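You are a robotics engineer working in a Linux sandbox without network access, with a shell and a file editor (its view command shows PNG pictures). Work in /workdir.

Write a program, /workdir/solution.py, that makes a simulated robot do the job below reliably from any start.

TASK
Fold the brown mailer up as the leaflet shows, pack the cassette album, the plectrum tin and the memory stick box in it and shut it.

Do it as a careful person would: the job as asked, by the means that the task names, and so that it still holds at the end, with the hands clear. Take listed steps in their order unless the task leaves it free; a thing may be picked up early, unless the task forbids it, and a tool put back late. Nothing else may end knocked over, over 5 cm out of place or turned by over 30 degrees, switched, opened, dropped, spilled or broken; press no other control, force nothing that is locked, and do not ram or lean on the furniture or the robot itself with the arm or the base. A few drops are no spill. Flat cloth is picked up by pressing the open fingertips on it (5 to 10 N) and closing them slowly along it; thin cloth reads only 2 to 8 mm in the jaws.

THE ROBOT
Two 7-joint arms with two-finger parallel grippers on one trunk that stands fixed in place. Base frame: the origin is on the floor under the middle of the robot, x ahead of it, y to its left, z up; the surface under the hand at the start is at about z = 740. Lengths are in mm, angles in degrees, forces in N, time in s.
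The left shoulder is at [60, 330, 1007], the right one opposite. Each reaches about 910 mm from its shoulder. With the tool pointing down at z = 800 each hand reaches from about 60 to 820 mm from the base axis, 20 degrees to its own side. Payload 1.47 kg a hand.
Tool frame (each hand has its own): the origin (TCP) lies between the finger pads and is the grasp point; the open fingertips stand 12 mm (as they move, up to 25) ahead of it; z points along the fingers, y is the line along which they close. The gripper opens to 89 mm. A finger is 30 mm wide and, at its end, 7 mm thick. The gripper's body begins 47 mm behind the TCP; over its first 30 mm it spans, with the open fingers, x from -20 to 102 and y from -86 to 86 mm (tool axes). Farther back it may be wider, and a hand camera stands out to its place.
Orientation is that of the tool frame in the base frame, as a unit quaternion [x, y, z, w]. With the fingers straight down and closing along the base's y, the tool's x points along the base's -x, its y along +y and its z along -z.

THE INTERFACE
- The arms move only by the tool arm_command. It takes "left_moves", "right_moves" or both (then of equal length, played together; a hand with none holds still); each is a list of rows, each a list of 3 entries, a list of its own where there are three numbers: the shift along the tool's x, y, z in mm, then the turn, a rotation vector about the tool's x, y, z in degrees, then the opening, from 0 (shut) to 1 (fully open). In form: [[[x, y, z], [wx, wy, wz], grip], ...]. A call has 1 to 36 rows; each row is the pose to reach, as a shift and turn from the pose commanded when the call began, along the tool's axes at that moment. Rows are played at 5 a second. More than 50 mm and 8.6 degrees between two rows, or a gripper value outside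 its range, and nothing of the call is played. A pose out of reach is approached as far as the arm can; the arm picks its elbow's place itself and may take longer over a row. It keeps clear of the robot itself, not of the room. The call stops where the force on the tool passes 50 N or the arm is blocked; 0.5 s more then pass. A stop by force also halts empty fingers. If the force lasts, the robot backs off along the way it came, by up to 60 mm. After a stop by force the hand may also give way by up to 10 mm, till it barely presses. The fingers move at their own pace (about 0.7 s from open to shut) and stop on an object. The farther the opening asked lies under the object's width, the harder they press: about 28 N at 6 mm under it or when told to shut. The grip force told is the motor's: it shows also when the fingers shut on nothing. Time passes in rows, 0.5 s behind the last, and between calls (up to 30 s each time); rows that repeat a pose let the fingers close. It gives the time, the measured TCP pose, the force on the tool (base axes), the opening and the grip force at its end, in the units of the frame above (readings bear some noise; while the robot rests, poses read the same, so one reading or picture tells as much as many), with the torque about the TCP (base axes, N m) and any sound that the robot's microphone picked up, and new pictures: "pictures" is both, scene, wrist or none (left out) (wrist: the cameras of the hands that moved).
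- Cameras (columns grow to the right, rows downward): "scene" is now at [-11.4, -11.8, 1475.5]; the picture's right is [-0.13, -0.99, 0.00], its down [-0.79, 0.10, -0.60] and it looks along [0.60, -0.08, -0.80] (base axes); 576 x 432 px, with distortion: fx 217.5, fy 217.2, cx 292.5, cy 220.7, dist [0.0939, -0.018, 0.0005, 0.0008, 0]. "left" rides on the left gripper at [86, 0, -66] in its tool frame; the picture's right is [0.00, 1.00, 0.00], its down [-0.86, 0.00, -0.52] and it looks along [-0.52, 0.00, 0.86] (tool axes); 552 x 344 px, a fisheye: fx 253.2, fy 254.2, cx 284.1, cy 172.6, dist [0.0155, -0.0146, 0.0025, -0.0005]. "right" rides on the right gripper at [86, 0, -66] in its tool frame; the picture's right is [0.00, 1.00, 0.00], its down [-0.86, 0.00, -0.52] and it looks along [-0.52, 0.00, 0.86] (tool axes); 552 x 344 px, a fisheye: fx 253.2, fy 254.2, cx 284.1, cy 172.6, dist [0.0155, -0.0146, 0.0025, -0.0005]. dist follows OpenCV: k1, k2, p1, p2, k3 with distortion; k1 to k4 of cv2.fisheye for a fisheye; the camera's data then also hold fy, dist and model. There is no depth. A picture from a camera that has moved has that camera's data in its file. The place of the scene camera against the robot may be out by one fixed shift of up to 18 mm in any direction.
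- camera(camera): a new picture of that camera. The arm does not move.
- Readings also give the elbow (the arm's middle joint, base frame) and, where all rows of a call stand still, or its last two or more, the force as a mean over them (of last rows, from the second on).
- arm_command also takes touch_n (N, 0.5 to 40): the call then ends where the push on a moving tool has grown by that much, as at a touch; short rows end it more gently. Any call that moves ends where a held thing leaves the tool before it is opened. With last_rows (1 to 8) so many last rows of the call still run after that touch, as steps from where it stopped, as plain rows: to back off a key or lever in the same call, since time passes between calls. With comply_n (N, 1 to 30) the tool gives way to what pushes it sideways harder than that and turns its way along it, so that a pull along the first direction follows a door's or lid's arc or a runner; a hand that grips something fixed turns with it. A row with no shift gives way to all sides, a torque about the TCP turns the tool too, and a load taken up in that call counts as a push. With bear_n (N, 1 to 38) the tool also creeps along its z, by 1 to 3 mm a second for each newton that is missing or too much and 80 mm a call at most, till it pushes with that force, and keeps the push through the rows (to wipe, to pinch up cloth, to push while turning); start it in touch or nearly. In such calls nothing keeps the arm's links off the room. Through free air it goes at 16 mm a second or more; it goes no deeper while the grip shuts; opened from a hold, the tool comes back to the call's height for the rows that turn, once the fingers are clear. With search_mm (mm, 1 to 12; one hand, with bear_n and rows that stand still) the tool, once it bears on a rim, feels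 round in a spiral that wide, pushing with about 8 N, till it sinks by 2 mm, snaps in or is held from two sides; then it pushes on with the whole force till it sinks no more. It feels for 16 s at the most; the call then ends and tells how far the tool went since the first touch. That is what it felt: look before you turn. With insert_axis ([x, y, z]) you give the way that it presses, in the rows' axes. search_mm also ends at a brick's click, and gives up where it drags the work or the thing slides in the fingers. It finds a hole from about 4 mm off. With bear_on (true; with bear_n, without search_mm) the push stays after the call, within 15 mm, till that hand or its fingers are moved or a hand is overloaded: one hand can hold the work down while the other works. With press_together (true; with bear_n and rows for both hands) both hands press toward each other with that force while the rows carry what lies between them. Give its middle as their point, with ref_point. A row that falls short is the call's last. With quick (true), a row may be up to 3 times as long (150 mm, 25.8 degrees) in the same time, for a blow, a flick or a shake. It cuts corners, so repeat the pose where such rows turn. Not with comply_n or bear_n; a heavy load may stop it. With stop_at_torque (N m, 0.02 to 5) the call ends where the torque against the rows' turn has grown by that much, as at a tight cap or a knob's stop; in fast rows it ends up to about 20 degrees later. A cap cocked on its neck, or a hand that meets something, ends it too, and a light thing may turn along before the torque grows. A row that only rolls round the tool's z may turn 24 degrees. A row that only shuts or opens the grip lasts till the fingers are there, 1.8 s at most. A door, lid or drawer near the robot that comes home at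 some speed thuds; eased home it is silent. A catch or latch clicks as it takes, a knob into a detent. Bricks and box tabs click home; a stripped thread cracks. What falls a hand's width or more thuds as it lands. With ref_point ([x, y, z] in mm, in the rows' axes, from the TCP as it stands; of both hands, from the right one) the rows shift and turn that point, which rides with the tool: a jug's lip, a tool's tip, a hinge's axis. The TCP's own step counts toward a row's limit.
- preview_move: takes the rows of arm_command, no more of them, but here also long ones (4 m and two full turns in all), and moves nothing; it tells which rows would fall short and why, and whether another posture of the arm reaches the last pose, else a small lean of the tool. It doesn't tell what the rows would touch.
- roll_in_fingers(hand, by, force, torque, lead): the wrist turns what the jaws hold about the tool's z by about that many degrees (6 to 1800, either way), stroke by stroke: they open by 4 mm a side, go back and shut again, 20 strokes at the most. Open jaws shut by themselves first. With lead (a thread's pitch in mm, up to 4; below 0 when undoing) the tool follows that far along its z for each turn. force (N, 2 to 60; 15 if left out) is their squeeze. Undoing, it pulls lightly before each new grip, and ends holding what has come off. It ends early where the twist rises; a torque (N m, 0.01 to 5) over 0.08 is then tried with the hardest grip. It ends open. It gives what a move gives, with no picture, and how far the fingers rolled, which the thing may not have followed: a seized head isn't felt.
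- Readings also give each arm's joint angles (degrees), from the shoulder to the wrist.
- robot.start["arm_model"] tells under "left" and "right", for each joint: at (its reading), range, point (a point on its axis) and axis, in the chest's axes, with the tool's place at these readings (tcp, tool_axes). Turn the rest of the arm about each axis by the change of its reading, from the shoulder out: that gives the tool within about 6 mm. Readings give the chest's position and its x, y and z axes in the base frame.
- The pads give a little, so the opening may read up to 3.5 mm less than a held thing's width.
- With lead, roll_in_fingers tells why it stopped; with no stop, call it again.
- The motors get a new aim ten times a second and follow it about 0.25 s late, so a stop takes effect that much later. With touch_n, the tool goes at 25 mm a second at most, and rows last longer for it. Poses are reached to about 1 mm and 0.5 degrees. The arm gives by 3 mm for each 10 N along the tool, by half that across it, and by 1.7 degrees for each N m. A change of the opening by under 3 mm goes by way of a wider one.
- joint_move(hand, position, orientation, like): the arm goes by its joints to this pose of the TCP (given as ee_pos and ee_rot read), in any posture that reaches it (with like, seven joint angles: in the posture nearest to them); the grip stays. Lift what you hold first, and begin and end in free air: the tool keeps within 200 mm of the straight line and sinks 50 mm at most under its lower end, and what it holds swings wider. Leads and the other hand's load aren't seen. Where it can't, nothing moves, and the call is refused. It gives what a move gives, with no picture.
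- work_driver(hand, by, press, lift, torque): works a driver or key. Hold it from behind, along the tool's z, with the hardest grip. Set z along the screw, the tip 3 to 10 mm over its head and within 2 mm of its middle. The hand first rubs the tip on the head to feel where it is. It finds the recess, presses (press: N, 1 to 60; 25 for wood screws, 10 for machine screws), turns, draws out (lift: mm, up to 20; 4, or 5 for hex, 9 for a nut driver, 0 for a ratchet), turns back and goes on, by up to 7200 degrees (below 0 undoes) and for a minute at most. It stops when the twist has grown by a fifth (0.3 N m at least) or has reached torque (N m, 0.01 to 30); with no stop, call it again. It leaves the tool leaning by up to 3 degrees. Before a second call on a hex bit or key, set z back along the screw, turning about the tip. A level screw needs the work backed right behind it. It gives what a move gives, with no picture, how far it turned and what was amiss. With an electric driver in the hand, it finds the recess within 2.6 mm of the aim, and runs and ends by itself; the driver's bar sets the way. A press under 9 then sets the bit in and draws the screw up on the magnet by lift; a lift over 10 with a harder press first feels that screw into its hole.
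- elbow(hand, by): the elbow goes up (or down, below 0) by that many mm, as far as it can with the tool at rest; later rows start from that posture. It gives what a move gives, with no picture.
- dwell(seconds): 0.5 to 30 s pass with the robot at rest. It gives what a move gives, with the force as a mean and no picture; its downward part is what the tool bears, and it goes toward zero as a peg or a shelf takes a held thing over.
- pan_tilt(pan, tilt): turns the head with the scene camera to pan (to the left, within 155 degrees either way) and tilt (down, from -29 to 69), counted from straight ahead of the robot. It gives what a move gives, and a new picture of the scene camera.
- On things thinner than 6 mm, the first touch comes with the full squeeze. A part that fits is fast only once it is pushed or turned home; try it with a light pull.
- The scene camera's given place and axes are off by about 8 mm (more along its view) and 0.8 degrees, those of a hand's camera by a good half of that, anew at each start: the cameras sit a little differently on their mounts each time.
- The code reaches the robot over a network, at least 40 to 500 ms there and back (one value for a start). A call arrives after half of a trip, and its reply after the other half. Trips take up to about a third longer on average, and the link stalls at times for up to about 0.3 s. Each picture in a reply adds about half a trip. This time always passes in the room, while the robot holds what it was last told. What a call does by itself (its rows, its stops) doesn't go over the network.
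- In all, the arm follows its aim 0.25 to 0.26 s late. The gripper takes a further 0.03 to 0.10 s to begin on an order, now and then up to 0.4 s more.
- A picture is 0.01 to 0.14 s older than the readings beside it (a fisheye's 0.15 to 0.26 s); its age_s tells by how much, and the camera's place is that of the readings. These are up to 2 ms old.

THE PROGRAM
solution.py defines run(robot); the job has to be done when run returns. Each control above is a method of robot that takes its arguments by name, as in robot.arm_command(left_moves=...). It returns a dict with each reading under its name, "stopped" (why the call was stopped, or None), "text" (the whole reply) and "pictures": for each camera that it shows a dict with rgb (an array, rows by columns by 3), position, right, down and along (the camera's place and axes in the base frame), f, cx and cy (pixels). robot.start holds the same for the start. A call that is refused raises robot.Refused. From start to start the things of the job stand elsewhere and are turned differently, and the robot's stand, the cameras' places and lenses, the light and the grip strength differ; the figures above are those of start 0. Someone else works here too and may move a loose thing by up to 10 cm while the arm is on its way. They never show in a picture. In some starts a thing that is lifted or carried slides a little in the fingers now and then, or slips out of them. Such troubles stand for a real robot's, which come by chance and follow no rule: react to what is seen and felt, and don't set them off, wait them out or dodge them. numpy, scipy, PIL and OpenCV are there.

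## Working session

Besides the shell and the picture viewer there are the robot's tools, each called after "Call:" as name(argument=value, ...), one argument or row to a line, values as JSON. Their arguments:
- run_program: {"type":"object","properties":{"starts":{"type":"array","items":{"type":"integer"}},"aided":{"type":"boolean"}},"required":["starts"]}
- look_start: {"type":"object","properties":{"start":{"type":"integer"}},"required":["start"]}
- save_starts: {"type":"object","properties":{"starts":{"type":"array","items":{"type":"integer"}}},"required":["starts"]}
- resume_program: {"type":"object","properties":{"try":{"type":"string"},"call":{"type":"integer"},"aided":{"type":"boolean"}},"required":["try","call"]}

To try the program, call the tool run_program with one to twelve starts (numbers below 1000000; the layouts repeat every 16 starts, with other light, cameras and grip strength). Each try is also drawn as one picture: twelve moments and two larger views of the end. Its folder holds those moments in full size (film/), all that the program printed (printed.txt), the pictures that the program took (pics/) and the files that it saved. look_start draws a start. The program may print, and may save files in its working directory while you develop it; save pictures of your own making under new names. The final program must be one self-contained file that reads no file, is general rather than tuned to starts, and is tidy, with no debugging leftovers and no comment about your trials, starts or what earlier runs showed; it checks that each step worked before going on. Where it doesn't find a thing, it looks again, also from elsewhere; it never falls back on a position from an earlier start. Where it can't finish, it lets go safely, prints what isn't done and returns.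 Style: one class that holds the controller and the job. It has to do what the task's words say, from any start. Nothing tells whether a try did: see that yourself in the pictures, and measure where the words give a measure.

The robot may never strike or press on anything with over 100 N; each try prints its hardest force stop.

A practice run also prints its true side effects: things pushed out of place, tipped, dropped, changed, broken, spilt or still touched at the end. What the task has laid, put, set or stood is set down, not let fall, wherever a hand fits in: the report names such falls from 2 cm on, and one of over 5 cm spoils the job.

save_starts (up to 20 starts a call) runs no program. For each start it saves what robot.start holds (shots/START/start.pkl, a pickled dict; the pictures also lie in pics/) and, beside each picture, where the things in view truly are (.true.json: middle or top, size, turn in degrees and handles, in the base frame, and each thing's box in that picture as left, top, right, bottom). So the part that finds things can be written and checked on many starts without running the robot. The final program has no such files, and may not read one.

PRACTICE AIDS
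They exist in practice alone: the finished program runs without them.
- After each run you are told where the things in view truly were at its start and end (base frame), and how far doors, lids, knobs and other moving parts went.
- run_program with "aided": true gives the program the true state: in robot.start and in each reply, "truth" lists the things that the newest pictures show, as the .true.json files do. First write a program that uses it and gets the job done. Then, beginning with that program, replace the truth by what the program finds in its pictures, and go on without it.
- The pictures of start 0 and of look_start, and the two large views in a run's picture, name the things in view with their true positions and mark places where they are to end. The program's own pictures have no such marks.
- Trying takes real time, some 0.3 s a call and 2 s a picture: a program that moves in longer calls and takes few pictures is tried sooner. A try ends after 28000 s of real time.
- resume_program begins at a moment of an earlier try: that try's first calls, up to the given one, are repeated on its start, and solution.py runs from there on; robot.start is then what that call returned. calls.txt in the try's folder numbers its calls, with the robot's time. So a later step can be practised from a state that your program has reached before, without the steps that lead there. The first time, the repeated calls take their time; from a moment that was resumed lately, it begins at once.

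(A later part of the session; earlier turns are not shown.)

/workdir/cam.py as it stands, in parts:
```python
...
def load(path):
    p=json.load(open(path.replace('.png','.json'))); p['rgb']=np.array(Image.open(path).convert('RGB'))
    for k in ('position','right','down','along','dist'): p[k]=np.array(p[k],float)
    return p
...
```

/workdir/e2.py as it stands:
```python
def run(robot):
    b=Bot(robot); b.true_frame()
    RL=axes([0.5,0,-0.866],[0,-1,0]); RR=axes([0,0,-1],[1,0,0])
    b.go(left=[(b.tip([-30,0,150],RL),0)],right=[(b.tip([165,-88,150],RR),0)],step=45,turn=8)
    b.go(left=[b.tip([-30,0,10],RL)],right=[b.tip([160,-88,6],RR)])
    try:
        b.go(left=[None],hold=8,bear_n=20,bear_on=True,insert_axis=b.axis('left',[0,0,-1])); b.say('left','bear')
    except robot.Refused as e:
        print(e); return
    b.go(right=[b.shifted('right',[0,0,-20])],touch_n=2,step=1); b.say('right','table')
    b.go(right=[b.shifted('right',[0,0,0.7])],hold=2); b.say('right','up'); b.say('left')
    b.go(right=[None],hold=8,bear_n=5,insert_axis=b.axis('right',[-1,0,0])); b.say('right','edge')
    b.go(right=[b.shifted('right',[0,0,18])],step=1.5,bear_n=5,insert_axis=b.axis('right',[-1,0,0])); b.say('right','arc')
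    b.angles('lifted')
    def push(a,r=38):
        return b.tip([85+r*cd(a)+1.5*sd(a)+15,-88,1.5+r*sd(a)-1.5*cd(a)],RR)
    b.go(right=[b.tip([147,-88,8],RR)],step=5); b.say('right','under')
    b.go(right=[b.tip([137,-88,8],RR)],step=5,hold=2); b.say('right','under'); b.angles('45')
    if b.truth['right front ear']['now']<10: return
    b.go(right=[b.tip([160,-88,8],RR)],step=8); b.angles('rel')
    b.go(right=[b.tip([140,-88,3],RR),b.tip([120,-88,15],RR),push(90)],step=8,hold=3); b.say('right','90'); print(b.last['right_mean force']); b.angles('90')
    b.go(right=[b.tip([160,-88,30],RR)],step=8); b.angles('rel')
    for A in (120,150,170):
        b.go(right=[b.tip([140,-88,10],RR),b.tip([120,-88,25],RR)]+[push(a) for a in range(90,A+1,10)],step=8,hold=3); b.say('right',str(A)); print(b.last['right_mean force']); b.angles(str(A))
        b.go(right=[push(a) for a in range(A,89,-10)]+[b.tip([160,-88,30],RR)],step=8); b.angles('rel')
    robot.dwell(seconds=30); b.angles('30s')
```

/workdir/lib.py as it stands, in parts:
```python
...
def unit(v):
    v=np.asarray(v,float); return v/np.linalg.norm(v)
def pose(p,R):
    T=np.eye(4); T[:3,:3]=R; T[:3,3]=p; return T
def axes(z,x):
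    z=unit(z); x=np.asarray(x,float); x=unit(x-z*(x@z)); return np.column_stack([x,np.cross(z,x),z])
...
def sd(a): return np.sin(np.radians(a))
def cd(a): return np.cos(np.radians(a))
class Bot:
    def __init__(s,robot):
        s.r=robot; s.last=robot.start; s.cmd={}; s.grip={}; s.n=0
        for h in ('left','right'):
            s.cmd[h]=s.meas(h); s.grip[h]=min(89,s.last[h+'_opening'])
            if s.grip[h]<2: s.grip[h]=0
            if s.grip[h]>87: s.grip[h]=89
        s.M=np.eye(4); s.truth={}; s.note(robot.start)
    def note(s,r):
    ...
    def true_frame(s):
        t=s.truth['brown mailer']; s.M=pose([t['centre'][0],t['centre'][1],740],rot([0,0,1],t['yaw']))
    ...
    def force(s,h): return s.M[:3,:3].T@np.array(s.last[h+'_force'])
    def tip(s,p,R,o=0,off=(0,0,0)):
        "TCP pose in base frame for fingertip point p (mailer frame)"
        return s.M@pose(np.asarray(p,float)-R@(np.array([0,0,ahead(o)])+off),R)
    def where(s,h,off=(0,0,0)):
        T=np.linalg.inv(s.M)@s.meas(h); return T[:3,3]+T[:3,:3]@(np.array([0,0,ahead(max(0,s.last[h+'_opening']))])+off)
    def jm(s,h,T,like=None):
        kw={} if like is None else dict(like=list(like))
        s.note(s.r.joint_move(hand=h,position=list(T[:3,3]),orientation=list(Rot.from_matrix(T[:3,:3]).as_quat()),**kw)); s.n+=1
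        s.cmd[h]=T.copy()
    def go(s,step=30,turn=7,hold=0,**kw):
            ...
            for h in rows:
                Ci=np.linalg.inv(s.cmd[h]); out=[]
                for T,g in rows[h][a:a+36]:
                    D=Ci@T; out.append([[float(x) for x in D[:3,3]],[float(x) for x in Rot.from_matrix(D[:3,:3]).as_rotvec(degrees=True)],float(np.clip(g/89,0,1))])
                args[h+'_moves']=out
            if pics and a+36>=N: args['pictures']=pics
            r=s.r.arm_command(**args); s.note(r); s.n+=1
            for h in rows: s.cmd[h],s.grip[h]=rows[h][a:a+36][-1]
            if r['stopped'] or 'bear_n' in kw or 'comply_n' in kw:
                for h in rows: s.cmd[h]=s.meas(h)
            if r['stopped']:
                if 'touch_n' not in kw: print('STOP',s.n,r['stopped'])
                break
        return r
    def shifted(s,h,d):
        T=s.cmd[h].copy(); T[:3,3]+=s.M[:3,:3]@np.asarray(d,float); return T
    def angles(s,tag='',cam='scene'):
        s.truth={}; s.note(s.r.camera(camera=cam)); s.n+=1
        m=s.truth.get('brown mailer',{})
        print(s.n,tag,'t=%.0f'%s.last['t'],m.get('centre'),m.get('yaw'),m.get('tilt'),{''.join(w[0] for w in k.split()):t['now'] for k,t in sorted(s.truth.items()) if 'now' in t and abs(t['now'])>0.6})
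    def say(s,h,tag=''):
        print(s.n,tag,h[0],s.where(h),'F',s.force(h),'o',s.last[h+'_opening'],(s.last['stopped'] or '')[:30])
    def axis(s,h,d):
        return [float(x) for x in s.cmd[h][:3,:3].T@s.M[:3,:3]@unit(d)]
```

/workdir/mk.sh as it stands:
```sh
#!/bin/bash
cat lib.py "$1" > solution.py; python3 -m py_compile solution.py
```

Call:
run_program(
  starts=[1],
  aided=true,
)

```text
start 1: the program ran to its end; ended at 19 s after 11 calls; force stops 0; side effects: order box is still touched; picture: runs/008_start1/film.png
truly, at the start (base frame, mm): brown mailer middle [440.0, -29.0, 741.0], turned -99.0 degrees; cassette album middle [639.0, 195.0, 774.0], turned -32.0 degrees; brown mailer inside top [444.0, -30.0, 743.0], turned -99.0 degrees; plectrum tin middle [521.0, -358.0, 748.0], turned 122.0 degrees; memory stick box middle [392.0, -361.0, 748.0], turned 141.0 degrees; brown mailer right inner wall middle [408.0, -234.0, 741.0], turned to 0.0 degrees (shut 90.0, open 0.0); brown mailer right wall top middle [414.0, -194.0, 741.0], turned to 0.0 degrees (shut 90.0, open 0.0); brown mailer right outer wall middle [421.0, -154.0, 741.0], turned to -0.0 degrees (shut 90.0, open 0.0); brown mailer right back ear middle [515.0, -153.0, 741.0], turned to 0.0 degrees (shut 90.0, open 0.0); brown mailer left front ear middle [365.0, 94.0, 741.0], turned to -0.0 degrees (shut 90.0, open 0.0); brown mailer right front ear middle [332.0, -124.0, 741.0], turned to -0.0 degrees (shut 90.0, open 0.0); brown mailer left outer wall middle [459.0, 95.0, 741.0], turned to -0.0 degrees (shut 90.0, open 0.0); brown mailer front wall middle [347.0, -15.0, 741.0], turned to -0.0 degrees (shut 90.0, open 0.0); brown mailer left wall top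 middle [466.0, 135.0, 741.0], turned to 0.0 degrees (shut 90.0, open 0.0); green-dot piano key middle [370.0, -441.0, 748.0], turned -88.0 degrees; brown mailer right lid wing middle [608.0, -162.0, 741.0], turned to 0.0 degrees (shut 90.0, open 0.0)
truly, at the end (base frame, mm): brown mailer middle [441.0, -30.0, 741.0], turned -99.0 degrees; cassette album middle [639.0, 195.0, 774.0], turned -32.0 degrees; brown mailer inside top [445.0, -31.0, 743.0], turned -99.0 degrees; plectrum tin middle [521.0, -358.0, 748.0], turned 122.0 degrees; memory stick box middle [392.0, -361.0, 748.0], turned 141.0 degrees; brown mailer right front ear middle [333.0, -125.0, 742.0], turned to 0.0 degrees (shut 90.0, open 0.0); brown mailer left outer wall middle [460.0, 94.0, 741.0], turned to 0.0 degrees (shut 90.0, open 0.0); brown mailer right outer wall middle [422.0, -155.0, 741.0], turned to 0.0 degrees (shut 90.0, open 0.0); brown mailer right wall top middle [415.0, -195.0, 742.0], turned to -0.0 degrees (shut 90.0, open 0.0); brown mailer back wall middle [534.0, -45.0, 741.0], turned to 0.0 degrees (shut 90.0, open 0.0); brown mailer front wall middle [348.0, -16.0, 742.0], turned to 0.0 degrees (shut 90.0, open 0.0); brown mailer left back ear middle [549.0, 64.0, 741.0], turned to 0.0 degrees (shut 90.0, open 0.0); brown mailer left front ear middle [366.0, 93.0, 742.0], turned to 0.0 degrees (shut 90.0, open 0.0); brown mailer right inner wall middle [409.0, -235.0, 742.0], turned to -0.0 degrees (shut 90.0, open 0.0); brown mailer left wall top middle [467.0, 135.0, 742.0], turned to -0.0 degrees (shut 90.0, open 0.0); brown mailer left inner wall middle [473.0, 174.0, 742.0], turned to -0.0 degrees (shut 90.0, open 0.0)
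truly, parts that move: brown mailer right inner wall turns from 90 (shut) to 0 (open) degrees: 0 at the start, 0 to 0 on the way, -0 at the end; brown mailer right wall top turns from 90 (shut) to 0 (open) degrees: 0 at the start, 0 to 0 on the way, -0 at the end; brown mailer right outer wall turns from 90 (shut) to 0 (open) degrees: -0 at the start, -0 to -0 on the way, 0 at the end; brown mailer right back ear turns from 90 (shut) to 0 (open) degrees: 0 at the start, 0 to 0 on the way, 0 at the end; brown mailer left front ear turns from 90 (shut) to 0 (open) degrees: -0 at the start, -0 to -0 on the way, 0 at the end; brown mailer right front ear turns from 90 (shut) to 0 (open) degrees: -0 at the start, -0 to -0 on the way, 0 at the end; brown mailer left outer wall turns from 90 (shut) to 0 (open) degrees: -0 at the start, -0 to -0 on the way, 0 at the end; brown mailer front wall turns from 90 (shut) to 0 (open) degrees: -0 at the start, -0 to -0 on the way, 0 at the end
3 bear l [-31.4   1.2   3.7] F [-4.8 -6.1 20.3] o 0.0 
4 table r [159.4 -87.2  -0.1] F [ 0.1 -0.6  0. ] o 0.0 stopped in row 8 (right hand):
5 up r [159.3 -87.3   0. ] F [0.8 0.7 0.1] o 0.0 
5  l [-31.3   1.3   3.7] F [-4.9 -5.4 19.5] o 0.0 
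6 edge r [159.3 -87.3   0. ] F [ 0.7 -0.1  0.4] o 0.0 
7 arc r [159.3 -87.2   0. ] F [-0.7 -0.6  0.2] o 0.0 
8 lifted t=15 [441.0, -30.0, 741.0] -99.0 0 {}
9 under r [146.6 -88.    8.7] F [0.1 0.4 0.4] o 0.0 
10 under r [137.2 -87.8   7.2] F [ 0.5 -0.3 -0.6] o 0.0 
11 45 t=18 [441.0, -30.0, 741.0] -99.0 0 {}
```

```bash
cd /workdir; cat > e3.py <<'E'
def extra(r):
    keys=('t:','left_ee','right_ee','left_force','right_force','left_wrist','right_wrist','left_open','right_open','left_grasp','right_grasp','left_joint','right_joint','left_elbow','right_elbow','chest','head')
    return [l for l in r['text'].split('\n') if not l.startswith(keys)]
def run(robot):
    b=Bot(robot); b.true_frame()
    RR=axes([0,0,-1],[1,0,0])
    T=b.tip([165,-88,200],RR)
    for d in ([-1,0,0],[-1,0,-0.3],[-1,0,-1],[0,1,0],[0,0,-1]):
        b.go(right=[(T,0)],step=45,turn=8)
        r=b.go(right=[None],hold=5,bear_n=5,insert_axis=b.axis('right',d)); b.say('right',str(d)); print(extra(r))
    b.go(right=[b.tip([200,-88,8],RR)]); b.say('right')
    r=b.go(right=[None],hold=8,bear_n=5); b.say('right','bear'); print(extra(r))
    b.go(right=[b.tip([200,-88,8],RR)]); b.say('right')
    for z in (4,2,1,0.5,0,-0.5,-1,-2,-3,-1,0,0.5,1,1.5,2):
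        r=b.go(right=[b.tip([200,-88,z],RR)],hold=2); print(z,b.where('right'),r['right_mean force'])
E
./mk.sh e3.py
```

```text
(no output)
```

Call:
run_program(
  starts=[1],
  aided=true,
)

```text
start 1: the program crashed; ended at 33 s after 21 calls; force stops 0; side effects: none; picture: runs/009_start1/film.png
truly, at the start (base frame, mm): brown mailer middle [440.0, -29.0, 741.0], turned -99.0 degrees; cassette album middle [639.0, 195.0, 774.0], turned -32.0 degrees; brown mailer inside top [444.0, -30.0, 743.0], turned -99.0 degrees; plectrum tin middle [521.0, -358.0, 748.0], turned 122.0 degrees; memory stick box middle [392.0, -361.0, 748.0], turned 141.0 degrees; brown mailer right inner wall middle [408.0, -234.0, 741.0], turned to 0.0 degrees (shut 90.0, open 0.0); brown mailer right wall top middle [414.0, -194.0, 741.0], turned to 0.0 degrees (shut 90.0, open 0.0); brown mailer right outer wall middle [421.0, -154.0, 741.0], turned to -0.0 degrees (shut 90.0, open 0.0); brown mailer right back ear middle [515.0, -153.0, 741.0], turned to 0.0 degrees (shut 90.0, open 0.0); brown mailer left front ear middle [365.0, 94.0, 741.0], turned to -0.0 degrees (shut 90.0, open 0.0); brown mailer right front ear middle [332.0, -124.0, 741.0], turned to -0.0 degrees (shut 90.0, open 0.0); brown mailer left outer wall middle [459.0, 95.0, 741.0], turned to -0.0 degrees (shut 90.0, open 0.0); brown mailer front wall middle [347.0, -15.0, 741.0], turned to -0.0 degrees (shut 90.0, open 0.0); brown mailer left wall top middle [466.0, 135.0, 741.0], turned to 0.0 degrees (shut 90.0, open 0.0); green-dot piano key middle [370.0, -441.0, 748.0], turned -88.0 degrees; brown mailer right lid wing middle [608.0, -162.0, 741.0], turned to 0.0 degrees (shut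 90.0, open 0.0)
truly, at the end (base frame, mm): brown mailer middle [440.0, -29.0, 741.0], turned -99.0 degrees; cassette album middle [639.0, 195.0, 774.0], turned -32.0 degrees; brown mailer inside top [444.0, -30.0, 743.0], turned -99.0 degrees; plectrum tin middle [521.0, -358.0, 748.0], turned 122.0 degrees; memory stick box middle [392.0, -361.0, 748.0], turned 141.0 degrees; brown mailer right front ear middle [332.0, -124.0, 741.0], turned to -0.0 degrees (shut 90.0, open 0.0); brown mailer right wall top middle [414.0, -194.0, 741.0], turned to 0.0 degrees (shut 90.0, open 0.0); brown mailer right inner wall middle [408.0, -234.0, 741.0], turned to 0.0 degrees (shut 90.0, open 0.0); brown mailer right outer wall middle [421.0, -154.0, 741.0], turned to -0.0 degrees (shut 90.0, open 0.0); brown mailer front wall middle [347.0, -15.0, 741.0], turned to -0.0 degrees (shut 90.0, open 0.0); brown mailer right back ear middle [515.0, -153.0, 741.0], turned to 0.0 degrees (shut 90.0, open 0.0); green-dot piano key middle [370.0, -441.0, 748.0], turned -88.0 degrees; brown mailer back wall middle [533.0, -44.0, 741.0], turned to -0.0 degrees (shut 90.0, open 0.0); brown mailer right lid wing middle [608.0, -162.0, 741.0], turned to 0.0 degrees (shut 90.0, open 0.0); brown mailer left front ear middle [365.0, 94.0, 741.0], turned to -0.0 degrees (shut 90.0, open 0.0); black piano key middle [390.0, -492.0, 753.0], turned -89.0 degrees
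truly, parts that move: brown mailer right inner wall turns from 90 (shut) to 0 (open) degrees: 0 at the start, 0 to 0 on the way, 0 at the end; brown mailer right wall top turns from 90 (shut) to 0 (open) degrees: 0 at the start, 0 to 0 on the way, 0 at the end; brown mailer right outer wall turns from 90 (shut) to 0 (open) degrees: -0 at the start, -0 to -0 on the way, -0 at the end; brown mailer right back ear turns from 90 (shut) to 0 (open) degrees: 0 at the start, 0 to 0 on the way, 0 at the end; brown mailer left front ear turns from 90 (shut) to 0 (open) degrees: -0 at the start, -0 to -0 on the way, -0 at the end; brown mailer right front ear turns from 90 (shut) to 0 (open) degrees: -0 at the start, -0 to -0 on the way, -0 at the end; brown mailer left outer wall turns from 90 (shut) to 0 (open) degrees: -0 at the start, -0 to -0 on the way, -0 at the end; brown mailer front wall turns from 90 (shut) to 0 (open) degrees: -0 at the start, -0 to -0 on the way, -0 at the end
2 [-1, 0, 0] r [156.4 -88.5 200.7] F [0.2 0.3 0.5] o 0.0 
['left_mean force: [-0.08, 0.1, -0.12]', 'right_mean force: [0.06, 0.01, 0.05]', "right joints allow a turn about the tool's z of: [360.0, -20.0]"]
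4 [-1, 0, -0.3] r [158.3 -88.  198. ] F [0.7 0.3 0. ] o 0.0 
['left_mean force: [0.12, 0.07, 0.23]', 'right_mean force: [0.3, 0.33, -0.05]', "right joints allow a turn about the tool's z of: [360.0, -10.0]"]
6 [-1, 0, -1] r [159.7 -88.1 195.1] F [-0.5 -0.1  0.4] o 0.0 
['left_mean force: [0.04, -0.17, 0.21]', 'right_mean force: [0.11, 0.06, -0.07]', "right joints allow a turn about the tool's z of: [360.0, -10.0]"]
8 [0, 1, 0] r [164.6 -77.1 199.9] F [-0.3  0.4  0. ] o 0.0 
['left_mean force: [-0.02, 0.13, 0.02]', 'right_mean force: [0.04, 0.07, 0.08]', "right joints allow a turn about the tool's z of: [360.0, -10.0]"]
10 [0, 0, -1] r [164.1 -88.6 187.8] F [0.4 0.2 0.1] o 0.0 
['left_mean force: [-0.16, 0.04, 0.05]', 'right_mean force: [0.08, 0.1, -0.06]', "right joints allow a turn about the tool's z of: [360.0, -10.0]"]
11  r [188.5 -89.   68.3] F [-0.2 -0.6 -0.7] o 0.0 
12 bear r [187.7 -89.6  61.4] F [-0.5 -1.  -0.4] o 0.0 
['left_mean force: [-0.12, 0.09, -0.12]', 'right_mean force: [0.22, 0.0, -0.27]', 'right hand out of reach, approached as far as the arm can: row 5 (row 5: joint 2, 7 at its end (1 is at the shoulder); short by 0.0 mm and 0.0 degrees)', "right joints allow a turn about the tool's z of: [350.0, 0.0]"]
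13  r [187.7 -89.6  61.4] F [-0.4  0.3  0.3] o 0.0 
4 [186.9 -90.4  57.7] [0.25, 0.41, -0.02]
2 [186.9 -90.4  55.7] [0.12, 0.05, 0.05]
1 [187.8 -90.4  54.8] [-0.29, 0.15, -0.19]
0.5 [187.9 -91.4  53.9] [0.07, 0.1, -0.01]
0 [187.8 -91.6  52.7] [0.09, 0.15, 0.38]
-0.5 [187.8 -91.5  52.7] [0.02, 0.0, 0.01]
-1 [187.9 -91.7  51.8] [0.03, 0.14, 0.37]
Traceback (most recent call last):
  File "solution.py", line 99, in run
    r=b.go(right=[b.tip([200,-88,z],RR)],hold=2); print(z,b.where('right'),r['right_mean force'])
                                                                           ~^^^^^^^^^^^^^^^^^^^^
KeyError: 'right_mean force'
```

```bash
cd /workdir; cat > kin.py <<'E'
class Kin:
    "Joint model of one arm."
    def __init__(s,start,h):
        m=start['arm_model'][h]; s.q0=np.array(m['at']); s.lim=np.array(m['range'])
        s.pt=np.array(m['point']); s.ax=np.array([unit(a) for a in m['axis']])
        s.base=pose(start['chest position'],np.array(start['chest axes']).T)
        s.tool=pose(m['tcp'],np.array(m['tool_axes']).T); s.side=1 if h=='left' else -1
        s.shoulder=(s.base@np.r_[s.pt[0],1])[:3]
    def fk(s,q):
        T=s.base.copy(); P=[];A=[]
        Rs=Rot.from_rotvec(s.ax*np.radians(q-s.q0)[:,None]).as_matrix()
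        for p,a,R in zip(s.pt,s.ax,Rs):
            P.append(T[:3,:3]@p+T[:3,3]); A.append(T[:3,:3]@a); T=T@pose(p-R@p,R)
        return T@s.tool,np.array(P),np.array(A)
    def ik(s,T,q,pull=0.15,margin=4,iters=60):
        q=np.array(q,float); lo,hi=s.lim[:,0]+margin,s.lim[:,1]-margin
        for i in range(iters):
            F,P,A=s.fk(q)
            e=np.r_[(T[:3,3]-F[:3,3])/300,Rot.from_matrix(T[:3,:3]@F[:3,:3].T).as_rotvec()]
            J=np.vstack([np.cross(A,F[:3,3]-P).T/300,A.T])
            Ji=J.T@np.linalg.inv(J@J.T+1e-3*np.eye(6))
            want=np.zeros(7); want[2]=-np.radians(q[2])*pull*(i<iters-25)
            d=np.degrees(Ji@e+want-Ji@(J@want)); d*=min(1,20/(np.abs(d).max()+1e-9))
            q=np.clip(q+d,lo,hi)
            if np.abs(d).max()<0.02: break
        return q,np.linalg.norm(e)*300
    def solve(s,T):
        "upright posture for a pose"
        w=T[:3,3]-T[:3,2]*240-s.shoulder; az=np.degrees(np.arctan2(w[1],w[0])); best=None
        for q6 in (80,20):
          for q7 in (0,110,-110):
            q,e=s.ik(T,[-s.side*az,0,0,90,0,q6,q7])
            c=e*50+abs(q[2])+0.5*abs(q[4])+0.2*abs(q[6])+max(0,20-q[5])
            if best is None or c<best[0]: best=(c,q,e)
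        return best[1],best[2]
E
python3 - <<'E'
exec(open('/workdir/lib.py').read()); exec(open('/workdir/kin.py').read())
import pickle,time
for st in (0,1,5):
  d=pickle.load(open(f'/workdir/shots/{st}/start.pkl','rb'))
  for h in ('left','right'):
    k=Kin(d,h); print(st,h,d[h+'_joint angles'],k.fk(np.array(d[h+'_joint angles']))[0][:3,3],d[h+'_ee_pos'])
d=pickle.load(open(f'/workdir/shots/0/start.pkl','rb'))
k=Kin(d,'right'); print(k.fk(np.array([57.4, -53.7, -27.0, 145.9, -21.6, 85.0, -137.4]))[0])
k=Kin(d,'left'); print(k.fk(np.array([-2.6, -24.5, 8.5, 143.9, 67.8, 73.0, 65.4]))[0][:3,3], [389.9, 99.0, 1039.7])
k=Kin(d,'right')
for t in (0,30,60,80):
  for x in ([-1,0,0],[0,1,0],[1,0,0],[0,-1,0]):
    t0=time.time(); print(t,x,*k.solve(pose([430,-100,800],axes([0,sd(t),-cd(t)],np.array(x)+[0,0,1e-3]))),round(time.time()-t0,2))
E
```

```text
0 left [28.8, -5.2, 1.3, 110.5, 0.1, 74.7, -149.9] [ 451.2  102.6 1041. ] [451.4, 102.5, 1040.8]
0 right [57.4, -53.7, -27.0, 145.9, -21.6, 84.9, -137.4] [ 299.1 -252.8 1013.2] [298.8, -253.0, 1012.9]
1 left [36.6, -10.5, 2.8, 112.3, 0.6, 78.2, -140.7] [ 387.    58.2 1063.6] [387.2, 58.0, 1064.1]
1 right [89.4, -45.3, -56.4, 123.1, -36.3, 86.9, -134.9] [ 431.6 -252.2 1030.7] [431.9, -252.1, 1030.7]
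5 left [131.0, -39.8, -96.0, 99.2, -40.4, 79.0, -137.5] [572.3 192.3 975.3] [572.0, 192.2, 975.2]
5 right [85.2, -23.2, -50.0, 113.8, -17.8, 82.0, -139.9] [ 433.7 -161.1 1068.3] [433.9, -161.5, 1068.6]
[[  -1.    -0.     0.   298.8]
 [  -0.     1.    -0.  -253.1]
 [  -0.    -0.    -1.  1013.1]
 [   0.     0.     0.     1. ]]
[ 389.9   99.  1039.5] [389.9, 99.0, 1039.7]
0 [-1, 0, 0] [  32.1   10.1   -0.3  135.7    0.1   34.3 -148.2] 9.667507460022067e-05 0.19
0 [0, 1, 0] [ 31.6  10.1   0.3 135.7  -0.1  34.3 -58.1] 9.234073688504242e-05 0.17
0 [1, 0, 0] [ 32.1  10.1  -0.3 135.7   0.1  34.3  31.8] 9.2852240794138e-05 0.17
0 [0, -1, 0] [ 31.6  10.1   0.3 135.7  -0.1  34.3 121.9] 9.3170878348832e-05 0.21
30 [-1, 0, 0] [ 24.3   8.3   0.2 141.5  60.6  31.4 151.2] 0.00012175586604948246 0.28
30 [0, 1, 0] [  24.3    8.3    0.2  141.5   60.6   31.4 -118.8] 0.0001257401066289342 0.25
30 [1, 0, 0] [ 24.    8.3   0.5 141.5  60.6  31.4 -28.8] 0.00025257478684201216 0.18
30 [0, -1, 0] [ 24.3   8.3   0.2 141.5  60.6  31.4  61.2] 0.0001244331494830405 0.28
60 [-1, 0, 0] [  8.2  17.7   0.4 140.   85.2  59.1 115.9] 0.00013823955243105564 0.26
60 [0, 1, 0] [   8.8   17.7   -0.2  140.    85.3   59.3 -154.1] 0.00010239696916661732 0.24
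60 [1, 0, 0] [  8.8  17.7  -0.2 140.   85.3  59.3 -64.2] 0.00010334284815562704 0.48
60 [0, -1, 0] [  8.1  17.7   0.4 140.   85.2  59.1  25.9] 0.0001732891497534798 0.29
80 [-1, 0, 0] [ -0.5  31.2   0.4 135.3  87.5  80.1 103.8] 0.00016885631391415376 0.34
80 [0, 1, 0] [   0.2   31.2   -0.3  135.3   87.7   80.4 -166.3] 0.0001065107782938939 0.26
80 [1, 0, 0] [  0.3  31.2  -0.3 135.3  87.7  80.4 -76.3] 0.00011100192513272096 0.28
80 [0, -1, 0] [ -0.6  31.2   0.6 135.3  87.5  80.   13.7] 0.00021641650248282058 0.25
```

```bash
cd /workdir; cat >> lib.py <<'E'
    def fly(s,h,T):
        q,e=s.kin[h].solve(T)
        if e>1: print('far',h,round(e,1))
        s.jm(h,T,[float(x) for x in q])
    def q(s,h): return np.array(s.last[h+'_joint angles'])
E
sed -i "s/        s.M=np.eye(4); s.truth={}; s.note(robot.start)/        s.M=np.eye(4); s.truth={}; s.note(robot.start); s.kin={h:Kin(robot.start,h) for h in ('left','right')}/" lib.py
python3 - <<'E'
s=open('/workdir/lib.py').read()
s=s.replace("            if r['stopped'] or 'bear_n'","            for l in r['text'].split('\\n'):\n                if 'out of reach' in l: print('REACH',s.n,l[:170])\n            if r['stopped'] or 'bear_n'")
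open('/workdir/lib.py','w').write(s)
s=open('/workdir/e2.py').read()
s=s.replace("RR=axes([0,0,-1],[1,0,0])","RR=axes([0,0,-1],[-1,0,0])").replace("RL=axes([0.5,0,-0.866],[0,-1,0])","RL=axes([0.5,0,-0.866],[0,1,0])")
s=s.replace("    b.go(left=[(b.tip([-30,0,150],RL),0)],right=[(b.tip([165,-88,150],RR),0)],step=45,turn=8)\n","    b.fly('left',b.tip([-50,20,150],RL)); b.fly('right',b.tip([165,-88,150],RR)); b.go(left=[(None,0)],right=[(None,0)])\n").replace("[-30,0,10]","[-50,20,10]")
s=s.replace("b.say('right','table')","b.say('right','table'); print(b.q('left'),b.q('right'))").replace("[0,0,0.7]","[0,0,1]")
open('/workdir/e2.py','w').write(s)
E
echo 'cat lib.py kin.py "$1" > solution.py; python3 -m py_compile solution.py' > mk.sh; ./mk.sh e2.py
```

```text
(no output)
```

Call:
run_program(
  starts=[1],
  aided=true,
)

```text
start 1: the program ran to its end; ended at 25 s after 13 calls; force stops 0; side effects: order box is still touched; picture: runs/010_start1/film.png
truly, at the start (base frame, mm): brown mailer middle [440.0, -29.0, 741.0], turned -99.0 degrees; cassette album middle [639.0, 195.0, 774.0], turned -32.0 degrees; brown mailer inside top [444.0, -30.0, 743.0], turned -99.0 degrees; plectrum tin middle [521.0, -358.0, 748.0], turned 122.0 degrees; memory stick box middle [392.0, -361.0, 748.0], turned 141.0 degrees; brown mailer right inner wall middle [408.0, -234.0, 741.0], turned to 0.0 degrees (shut 90.0, open 0.0); brown mailer right wall top middle [414.0, -194.0, 741.0], turned to 0.0 degrees (shut 90.0, open 0.0); brown mailer right outer wall middle [421.0, -154.0, 741.0], turned to -0.0 degrees (shut 90.0, open 0.0); brown mailer right back ear middle [515.0, -153.0, 741.0], turned to 0.0 degrees (shut 90.0, open 0.0); brown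 mailer left front ear middle [365.0, 94.0, 741.0], turned to -0.0 degrees (shut 90.0, open 0.0); brown mailer right front ear middle [332.0, -124.0, 741.0], turned to -0.0 degrees (shut 90.0, open 0.0); brown mailer left outer wall middle [459.0, 95.0, 741.0], turned to -0.0 degrees (shut 90.0, open 0.0); brown mailer front wall middle [347.0, -15.0, 741.0], turned to -0.0 degrees (shut 90.0, open 0.0); brown mailer left wall top middle [466.0, 135.0, 741.0], turned to 0.0 degrees (shut 90.0, open 0.0); green-dot piano key middle [370.0, -441.0, 748.0], turned -88.0 degrees; brown mailer right lid wing middle [608.0, -162.0, 741.0], turned to 0.0 degrees (shut 90.0, open 0.0)
truly, at the end (base frame, mm): brown mailer middle [442.0, -30.0, 741.0], turned -99.0 degrees; cassette album middle [639.0, 195.0, 774.0], turned -32.0 degrees; brown mailer inside top [446.0, -30.0, 743.0], turned -99.0 degrees; plectrum tin middle [521.0, -358.0, 748.0], turned 122.0 degrees; memory stick box middle [392.0, -361.0, 748.0], turned 141.0 degrees; brown mailer right front ear middle [332.0, -124.0, 742.0], turned to -0.0 degrees (shut 90.0, open 0.0); brown mailer left outer wall middle [462.0, 95.0, 741.0], turned to 0.0 degrees (shut 90.0, open 0.0); brown mailer left back ear middle [551.0, 64.0, 742.0], turned to 0.0 degrees (shut 90.0, open 0.0); brown mailer right outer wall middle [421.0, -154.0, 742.0], turned to 0.0 degrees (shut 90.0, open 0.0); brown mailer right wall top middle [415.0, -194.0, 742.0], turned to -0.0 degrees (shut 90.0, open 0.0); brown mailer back wall middle [535.0, -45.0, 741.0], turned to 0.0 degrees (shut 90.0, open 0.0); brown mailer left wall top middle [469.0, 135.0, 742.0], turned to -0.0 degrees (shut 90.0, open 0.0); brown mailer right inner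 wall middle [408.0, -234.0, 742.0], turned to -0.0 degrees (shut 90.0, open 0.0); brown mailer left front ear middle [368.0, 94.0, 742.0], turned to 0.0 degrees (shut 90.0, open 0.0); brown mailer front wall middle [349.0, -15.0, 742.0], turned to 0.0 degrees (shut 90.0, open 0.0); brown mailer left inner wall middle [475.0, 175.0, 742.0], turned to -0.0 degrees (shut 90.0, open 0.0)
truly, parts that move: brown mailer right inner wall turns from 90 (shut) to 0 (open) degrees: 0 at the start, 0 to 0 on the way, -0 at the end; brown mailer right wall top turns from 90 (shut) to 0 (open) degrees: 0 at the start, 0 to 0 on the way, -0 at the end; brown mailer right outer wall turns from 90 (shut) to 0 (open) degrees: -0 at the start, -0 to 0.1 on the way, 0 at the end; brown mailer right back ear turns from 90 (shut) to 0 (open) degrees: 0 at the start, 0 to 0 on the way, 0 at the end; brown mailer left front ear turns from 90 (shut) to 0 (open) degrees: -0 at the start, -0 to -0 on the way, 0 at the end; brown mailer right front ear turns from 90 (shut) to 0 (open) degrees: -0 at the start, -0 to -0 on the way, -0 at the end; brown mailer left outer wall turns from 90 (shut) to 0 (open) degrees: -0 at the start, -0 to -0 on the way, 0 at the end; brown mailer front wall turns from 90 (shut) to 0 (open) degrees: -0 at the start, -0 to 0.1 on the way, 0 at the end
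5 bear l [-49.3  21.2   3.5] F [-2.8 -8.2 19.8] o 0.3 
6 table r [159.5 -89.   -0.1] F [ 0.9 -0.9 -0.5] o 0.1 stopped in row 8 (right hand):
[ 24.5  24.8   4.8 124.7  56.5  32.4 -29.7] [ 29.3  -2.9   1.2 161.6  -0.1  21.3 -50.3]
7 up r [159.4 -88.3   0.3] F [0.3 0.5 0.3] o 0.1 
7  l [-49.2  21.4   3.5] F [-2.5 -6.9 19.4] o 0.3 
8 edge r [152.8 -89.    0.6] F [ 4.3 -0.5  2.6] o 0.1 
9 arc r [147.9 -88.5  18.5] F [-0.   0.1  0.1] o 0.1 
10 lifted t=21 [442.0, -30.0, 741.0] -99.0 0 {}
11 under r [148.  -88.2   8.5] F [ 0.5 -0.1  0.2] o 0.1 
12 under r [136.8 -88.    8.1] F [0.8 0.4 0.6] o 0.1 
13 45 t=24 [442.0, -30.0, 741.0] -99.0 0 {}
```

```bash
cd /workdir; cat > e4.py <<'E'
def run(robot):
    b=Bot(robot); b.true_frame()
    RL=axes([0.5,0,-0.866],[0,1,0])
    b.fly('left',b.tip([-50,20,150],RL)); b.fly('right',b.tip([165,-88,150],axes([0,0,-1],[0,1,0]))); b.go(left=[(None,0)],right=[(None,40)])
    b.go(left=[b.tip([-50,20,10],RL)])
    b.go(left=[None],hold=8,bear_n=30,bear_on=True,insert_axis=b.axis('left',[0,0,-1])); b.say('left','bear')
    def test(name,R,o,off,F):
        off=np.array(off,float)
        b.go(right=[(b.tip([155,-88,30],R,o,off),o),b.tip([146,-88,5],R,o,off)])
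        b.go(right=[b.shifted('right',[0,0,-20])],touch_n=2,step=1); print(name,'table',b.where('right',off))
        b.go(right=[b.shifted('right',[0,0,0.7])])
        r=b.go(right=[None],hold=9,bear_n=F,insert_axis=b.axis('right',[-1,0,0])); print('  edge',b.where('right',off),b.force('right'))
        for dz in (2,2,3,4):
            r=b.go(right=[b.shifted('right',[0,0,dz])],hold=2,step=1,bear_n=F,insert_axis=b.axis('right',[-1,0,0])); print('  up',b.where('right',off),b.force('right'))
        b.angles(name,'right')
    for t in (8,):
        R=axes([-sd(t),0,-cd(t)],[0,1,0]); sg=np.sign(R[0,1])
        test('pad',R,40,[0,20*sg,0],5)
        test('pad10',R,40,[0,20*sg,0],10)
    R=axes([0,0,-1],[0,1,0]); sg=np.sign(R[0,1])
    test('outer',R,0,[0,-7*sg,0],8)
    R=axes([0,0,-1],[-1,0,0])
    test('side',R,0,[15,0,0],10)
E
./mk.sh e4.py
```

```text
(no output)
```

Call:
run_program(
  starts=[1],
  aided=true,
)

```text
start 1: the program ran to its end; ended at 73 s after 41 calls; force stops 0; side effects: order box is still touched; order box right front ear is still touched; picture: runs/011_start1/film.png
truly, at the start (base frame, mm): brown mailer middle [440.0, -29.0, 741.0], turned -99.0 degrees; cassette album middle [639.0, 195.0, 774.0], turned -32.0 degrees; brown mailer inside top [444.0, -30.0, 743.0], turned -99.0 degrees; plectrum tin middle [521.0, -358.0, 748.0], turned 122.0 degrees; memory stick box middle [392.0, -361.0, 748.0], turned 141.0 degrees; brown mailer right inner wall middle [408.0, -234.0, 741.0], turned to 0.0 degrees (shut 90.0, open 0.0); brown mailer right wall top middle [414.0, -194.0, 741.0], turned to 0.0 degrees (shut 90.0, open 0.0); brown mailer right outer wall middle [421.0, -154.0, 741.0], turned to -0.0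 degrees (shut 90.0, open 0.0); brown mailer right back ear middle [515.0, -153.0, 741.0], turned to 0.0 degrees (shut 90.0, open 0.0); brown mailer left front ear middle [365.0, 94.0, 741.0], turned to -0.0 degrees (shut 90.0, open 0.0); brown mailer right front ear middle [332.0, -124.0, 741.0], turned to -0.0 degrees (shut 90.0, open 0.0); brown mailer left outer wall middle [459.0, 95.0, 741.0], turned to -0.0 degrees (shut 90.0, open 0.0); brown mailer front wall middle [347.0, -15.0, 741.0], turned to -0.0 degrees (shut 90.0, open 0.0); brown mailer left wall top middle [466.0, 135.0, 741.0], turned to 0.0 degrees (shut 90.0, open 0.0); green-dot piano key middle [370.0, -441.0, 748.0], turned -88.0 degrees; brown mailer right lid wing middle [608.0, -162.0, 741.0], turned to 0.0 degrees (shut 90.0, open 0.0)
truly, at the end (base frame, mm): brown mailer middle [442.0, -29.0, 741.0], turned -100.0 degrees; cassette album middle [639.0, 195.0, 774.0], turned -32.0 degrees; brown mailer inside top [446.0, -30.0, 743.0], turned -100.0 degrees; plectrum tin middle [521.0, -358.0, 748.0], turned 122.0 degrees; memory stick box middle [392.0, -361.0, 748.0], turned 141.0 degrees; brown mailer right front ear middle [331.0, -121.0, 746.0], turned to 10.2 degrees (shut 90.0, open 0.0); brown mailer left outer wall middle [465.0, 95.0, 741.0], turned to 0.0 degrees (shut 90.0, open 0.0); brown mailer left back ear middle [553.0, 62.0, 742.0], turned to 0.0 degrees (shut 90.0, open 0.0); brown mailer right wall top middle [412.0, -194.0, 742.0], turned to -0.0 degrees (shut 90.0, open 0.0); brown mailer right outer wall middle [420.0, -153.0, 742.0], turned to 0.1 degrees (shut 90.0, open 0.0); brown mailer back wall middle [535.0, -46.0, 741.0], turned to 0.0 degrees (shut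 90.0, open 0.0); brown mailer left wall top middle [473.0, 135.0, 742.0], turned to -0.0 degrees (shut 90.0, open 0.0); brown mailer right inner wall middle [405.0, -233.0, 742.0], turned to -0.0 degrees (shut 90.0, open 0.0); brown mailer left front ear middle [371.0, 96.0, 742.0], turned to 0.0 degrees (shut 90.0, open 0.0); brown mailer front wall middle [350.0, -12.0, 742.0], turned to 0.0 degrees (shut 90.0, open 0.0); brown mailer left inner wall middle [480.0, 174.0, 742.0], turned to -0.0 degrees (shut 90.0, open 0.0)
truly, parts that move: brown mailer right inner wall turns from 90 (shut) to 0 (open) degrees: 0 at the start, 0 to 0 on the way, -0 at the end; brown mailer right wall top turns from 90 (shut) to 0 (open) degrees: 0 at the start, 0 to 0 on the way, -0 at the end; brown mailer right outer wall turns from 90 (shut) to 0 (open) degrees: -0 at the start, -0 to 0.1 on the way, 0.1 at the end; brown mailer right back ear turns from 90 (shut) to 0 (open) degrees: 0 at the start, 0 to 0 on the way, 0 at the end; brown mailer left front ear turns from 90 (shut) to 0 (open) degrees: -0 at the start, -0 to -0 on the way, 0 at the end; brown mailer right front ear turns from 90 (shut) to 0 (open) degrees: -0 at the start, -0.1 to 10.2 on the way, 10.2 at the end; brown mailer left outer wall turns from 90 (shut) to 0 (open) degrees: -0 at the start, -0 to -0 on the way, 0 at the end; brown mailer front wall turns from 90 (shut) to 0 (open) degrees: -0 at the start, -0 to 0.1 on the way, 0 at the end
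5 bear l [-49.4  21.6   3.3] F [ -5.3 -10.   29.7] o 0.3 
pad table [145.9 -89.2   0.8]
  edge [135.2 -88.6   3. ] [3.  0.1 5.4]
  up [130.4 -89.7   3.9] [-0.4 -0.9  1.7]
  up [121.9 -89.3   5.7] [-0.2 -0.4  0. ]
  up [111.1 -88.7   8.6] [ 0.2 -0.6  0.7]
  up [ 98.9 -89.2  12.9] [-0.1  0.2  0.6]
14 pad t=28 [441.0, -30.0, 741.0] -99.0 0 {}
pad10 table [146.6 -87.4   1.2]
  edge [123.6 -86.6   3.4] [3.2 0.3 6. ]
  up [112.6 -87.8   4.6] [-0.3 -0.   0. ]
  up [ 95.4 -88.1   5.8] [-0.3 -0.4 -0.1]
  up [ 74.1 -87.2   9.4] [-0.9  0.8  0.8]
  up [ 49.1 -87.4  12.9] [-0.2  0.2  0.3]
23 pad10 t=42 [442.0, -31.0, 741.0] -99.0 0 {}
outer table [146.2 -87.9   0.1]
  edge [126.1 -87.5   2.9] [2.9 0.8 5. ]
  up [117.4 -88.9   3.3] [0.1 0.2 0.1]
  up [104.3 -88.    5.4] [-0.4  0.5  0.2]
  up [ 87.4 -88.2   7.8] [ 0.1  0.9 -0.5]
  up [ 66.7 -88.5  11.5] [ 0.3 -0.1 -0.5]
32 outer t=56 [442.0, -31.0, 741.0] -99.0 0 {}
side table [146.6 -87.9   0.1]
  edge [137.3 -88.9  -0. ] [9.3 0.5 4.7]
  up [136.4 -89.1   0.4] [ 7.9  0.  -0.6]
  up [135.9 -89.9   2.1] [ 8.8 -0.4 -0.2]
  up [135.  -90.6   5.3] [10.4 -1.2  0.6]
  up [134.1 -90.6   9.2] [ 9.3 -0.7  0.5]
41 side t=72 [442.0, -29.0, 741.0] -100.0 0 {'rfe': 10.2}
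```

```bash
cd /workdir; cat > e2.py <<'E'
def run(robot):
    b=Bot(robot); b.true_frame()
    RL=axes([0.5,0,-0.866],[0,1,0]); RR=axes([0,0,-1],[-1,0,0])
    b.fly('left',b.tip([-50,20,150],RL)); b.fly('right',b.tip([165,-88,150],RR)); b.go(left=[(None,0)],right=[(None,0)])
    b.go(left=[b.tip([-50,20,10],RL)],right=[b.tip([160,-88,6],RR)])
    b.go(left=[None],hold=8,bear_n=30,bear_on=True,insert_axis=b.axis('left',[0,0,-1])); b.say('left','bear')
    b.go(right=[b.shifted('right',[0,0,-20])],touch_n=2,step=1); b.say('right','table')
    b.go(right=[None],hold=8,bear_n=10,insert_axis=b.axis('right',[-1,0,0])); b.say('right','edge')
    b.go(right=[b.shifted('right',[0,0,18])],step=1.5,bear_n=10,insert_axis=b.axis('right',[-1,0,0])); b.say('right','arc')
    b.angles('lifted')
    def push(a,r=38):
        return b.tip([85+r*cd(a)+1.5*sd(a)+15,-88,1.5+r*sd(a)-1.5*cd(a)],RR)
    b.go(right=[b.shifted('right',[6,0,0]),b.tip([155,-88,2],RR)],step=5); b.angles('rel')
    b.go(right=[b.tip([137,-88,2],RR)],step=5,hold=2); b.say('right','under'); b.angles('45')
    if b.truth['right front ear']['now']<10: return
    b.go(right=[b.tip([160,-88,2],RR)],step=8); b.angles('rel')
    b.go(right=[b.tip([140,-88,2],RR),b.tip([120,-88,15],RR),push(90)],step=8,hold=3); b.say('right','90'); print(b.last['right_mean force']); b.angles('90')
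    b.go(right=[b.tip([160,-88,30],RR)],step=8); b.angles('rel')
    robot.dwell(seconds=30); b.angles('30s')
    for A in (120,150,170):
        b.go(right=[b.tip([140,-88,10],RR),b.tip([120,-88,25],RR)]+[push(a) for a in range(90,A+1,10)],step=8,hold=3); b.say('right',str(A)); print(b.last['right_mean force']); b.angles(str(A))
        b.go(right=[push(a) for a in range(A,89,-10)]+[b.tip([160,-88,30],RR)],step=8); b.angles('rel')
    robot.dwell(seconds=30); b.angles('30s')
E
./mk.sh e2.py
```

```text
(no output)
```

Call:
run_program(
  starts=[1],
  aided=true,
)

```text
start 1: the program ran to its end; ended at 25 s after 13 calls; force stops 0; side effects: order box is still touched; order box right front ear is still touched; picture: runs/012_start1/film.png
truly, at the start (base frame, mm): brown mailer middle [440.0, -29.0, 741.0], turned -99.0 degrees; cassette album middle [639.0, 195.0, 774.0], turned -32.0 degrees; brown mailer inside top [444.0, -30.0, 743.0], turned -99.0 degrees; plectrum tin middle [521.0, -358.0, 748.0], turned 122.0 degrees; memory stick box middle [392.0, -361.0, 748.0], turned 141.0 degrees; brown mailer right inner wall middle [408.0, -234.0, 741.0], turned to 0.0 degrees (shut 90.0, open 0.0); brown mailer right wall top middle [414.0, -194.0, 741.0], turned to 0.0 degrees (shut 90.0, open 0.0); brown mailer right outer wall middle [421.0, -154.0, 741.0], turned to -0.0 degrees (shut 90.0, open 0.0); brown mailer right back ear middle [515.0, -153.0, 741.0], turned to 0.0 degrees (shut 90.0, open 0.0); brown mailer left front ear middle [365.0, 94.0, 741.0], turned to -0.0 degrees (shut 90.0, open 0.0); brown mailer right front ear middle [332.0, -124.0, 741.0], turned to -0.0 degrees (shut 90.0, open 0.0); brown mailer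 left outer wall middle [459.0, 95.0, 741.0], turned to -0.0 degrees (shut 90.0, open 0.0); brown mailer front wall middle [347.0, -15.0, 741.0], turned to -0.0 degrees (shut 90.0, open 0.0); brown mailer left wall top middle [466.0, 135.0, 741.0], turned to 0.0 degrees (shut 90.0, open 0.0); green-dot piano key middle [370.0, -441.0, 748.0], turned -88.0 degrees; brown mailer right lid wing middle [608.0, -162.0, 741.0], turned to 0.0 degrees (shut 90.0, open 0.0)
truly, at the end (base frame, mm): brown mailer middle [443.0, -30.0, 741.0], turned -100.0 degrees; cassette album middle [639.0, 195.0, 774.0], turned -32.0 degrees; brown mailer inside top [446.0, -30.0, 743.0], turned -100.0 degrees; plectrum tin middle [521.0, -358.0, 748.0], turned 122.0 degrees; memory stick box middle [392.0, -361.0, 748.0], turned 141.0 degrees; brown mailer right front ear middle [332.0, -122.0, 742.0], turned to 1.8 degrees (shut 90.0, open 0.0); brown mailer left outer wall middle [465.0, 94.0, 741.0], turned to 0.0 degrees (shut 90.0, open 0.0); brown mailer left back ear middle [553.0, 63.0, 741.0], turned to 0.0 degrees (shut 90.0, open 0.0); brown mailer right outer wall middle [420.0, -154.0, 742.0], turned to 0.1 degrees (shut 90.0, open 0.0); brown mailer right wall top middle [413.0, -194.0, 742.0], turned to -0.0 degrees (shut 90.0, open 0.0); brown mailer back wall middle [535.0, -46.0, 741.0], turned to 0.0 degrees (shut 90.0, open 0.0); brown mailer left wall top middle [472.0, 135.0, 742.0], turned to -0.0 degrees (shut 90.0, open 0.0); brown mailer right inner wall middle [406.0, -233.0, 742.0], turned to -0.0 degrees (shut 90.0, open 0.0); brown mailer left front ear middle [371.0, 95.0, 742.0], turned to 0.0 degrees (shut 90.0, open 0.0); brown mailer front wall middle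 [350.0, -13.0, 742.0], turned to 0.0 degrees (shut 90.0, open 0.0); brown mailer left inner wall middle [479.0, 174.0, 742.0], turned to -0.0 degrees (shut 90.0, open 0.0)
truly, parts that move: brown mailer right inner wall turns from 90 (shut) to 0 (open) degrees: 0 at the start, 0 to 0 on the way, -0 at the end; brown mailer right wall top turns from 90 (shut) to 0 (open) degrees: 0 at the start, 0 to 0 on the way, -0 at the end; brown mailer right outer wall turns from 90 (shut) to 0 (open) degrees: -0 at the start, -0 to 0.2 on the way, 0.1 at the end; brown mailer right back ear turns from 90 (shut) to 0 (open) degrees: 0 at the start, 0 to 0 on the way, 0 at the end; brown mailer left front ear turns from 90 (shut) to 0 (open) degrees: -0 at the start, -0 to -0 on the way, 0 at the end; brown mailer right front ear turns from 90 (shut) to 0 (open) degrees: -0 at the start, -0 to 18 on the way, 1.8 at the end; brown mailer left outer wall turns from 90 (shut) to 0 (open) degrees: -0 at the start, -0 to -0 on the way, 0 at the end; brown mailer front wall turns from 90 (shut) to 0 (open) degrees: -0 at the start, -0 to 0.1 on the way, 0 at the end
5 bear l [-49.5  21.9   3.3] F [ -6.  -11.3  29.9] o 0.3 
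6 table r [159.2 -88.6  -0.2] F [-0.1  0.6  1.9] o 0.1 stopped in row 8 (right hand):
7 edge r [151.9 -89.1   0.2] F [ 7.3 -0.4  2.9] o 0.1 
8 arc r [148.2 -90.3  16.2] F [ 8.3 -2.1  1.3] o 0.1 
9 lifted t=20 [442.0, -29.0, 741.0] -100.0 0 {'rfe': 18.0}
11 rel t=22 [442.0, -30.0, 741.0] -100.0 0 {}
12 under r [132.  -86.1   4.6] F [0.2 0.3 0.4] o 0.1 
13 45 t=24 [443.0, -30.0, 741.0] -100.0 0 {'rfe': 1.8}
```

```bash
cd /workdir; python3 - <<'E'
s=open('/workdir/e2.py').read()
a=s.index("    b.go(right=[b.shifted('right',[6,0,0])"); c=s.index("    b.go(right=[b.tip([140,-88,2],RR)")
s=s[:a]+"""    b.go(right=[b.tip([85+15+50*cd(a),-88,52*sd(a)-1.5],RR) for a in range(20,51,5)],step=3,hold=2); b.say('right','50'); print(b.last['right_mean force']); b.angles('50')
    if b.truth['right front ear']['now']<10: return
    b.go(right=[b.tip([130,-88,10],RR),b.tip([160,-88,2],RR)],step=8); b.angles('rel')
"""+s[c:]
open('/workdir/e2.py','w').write(s)
E
./mk.sh e2.py
```

```text
(no output)
```

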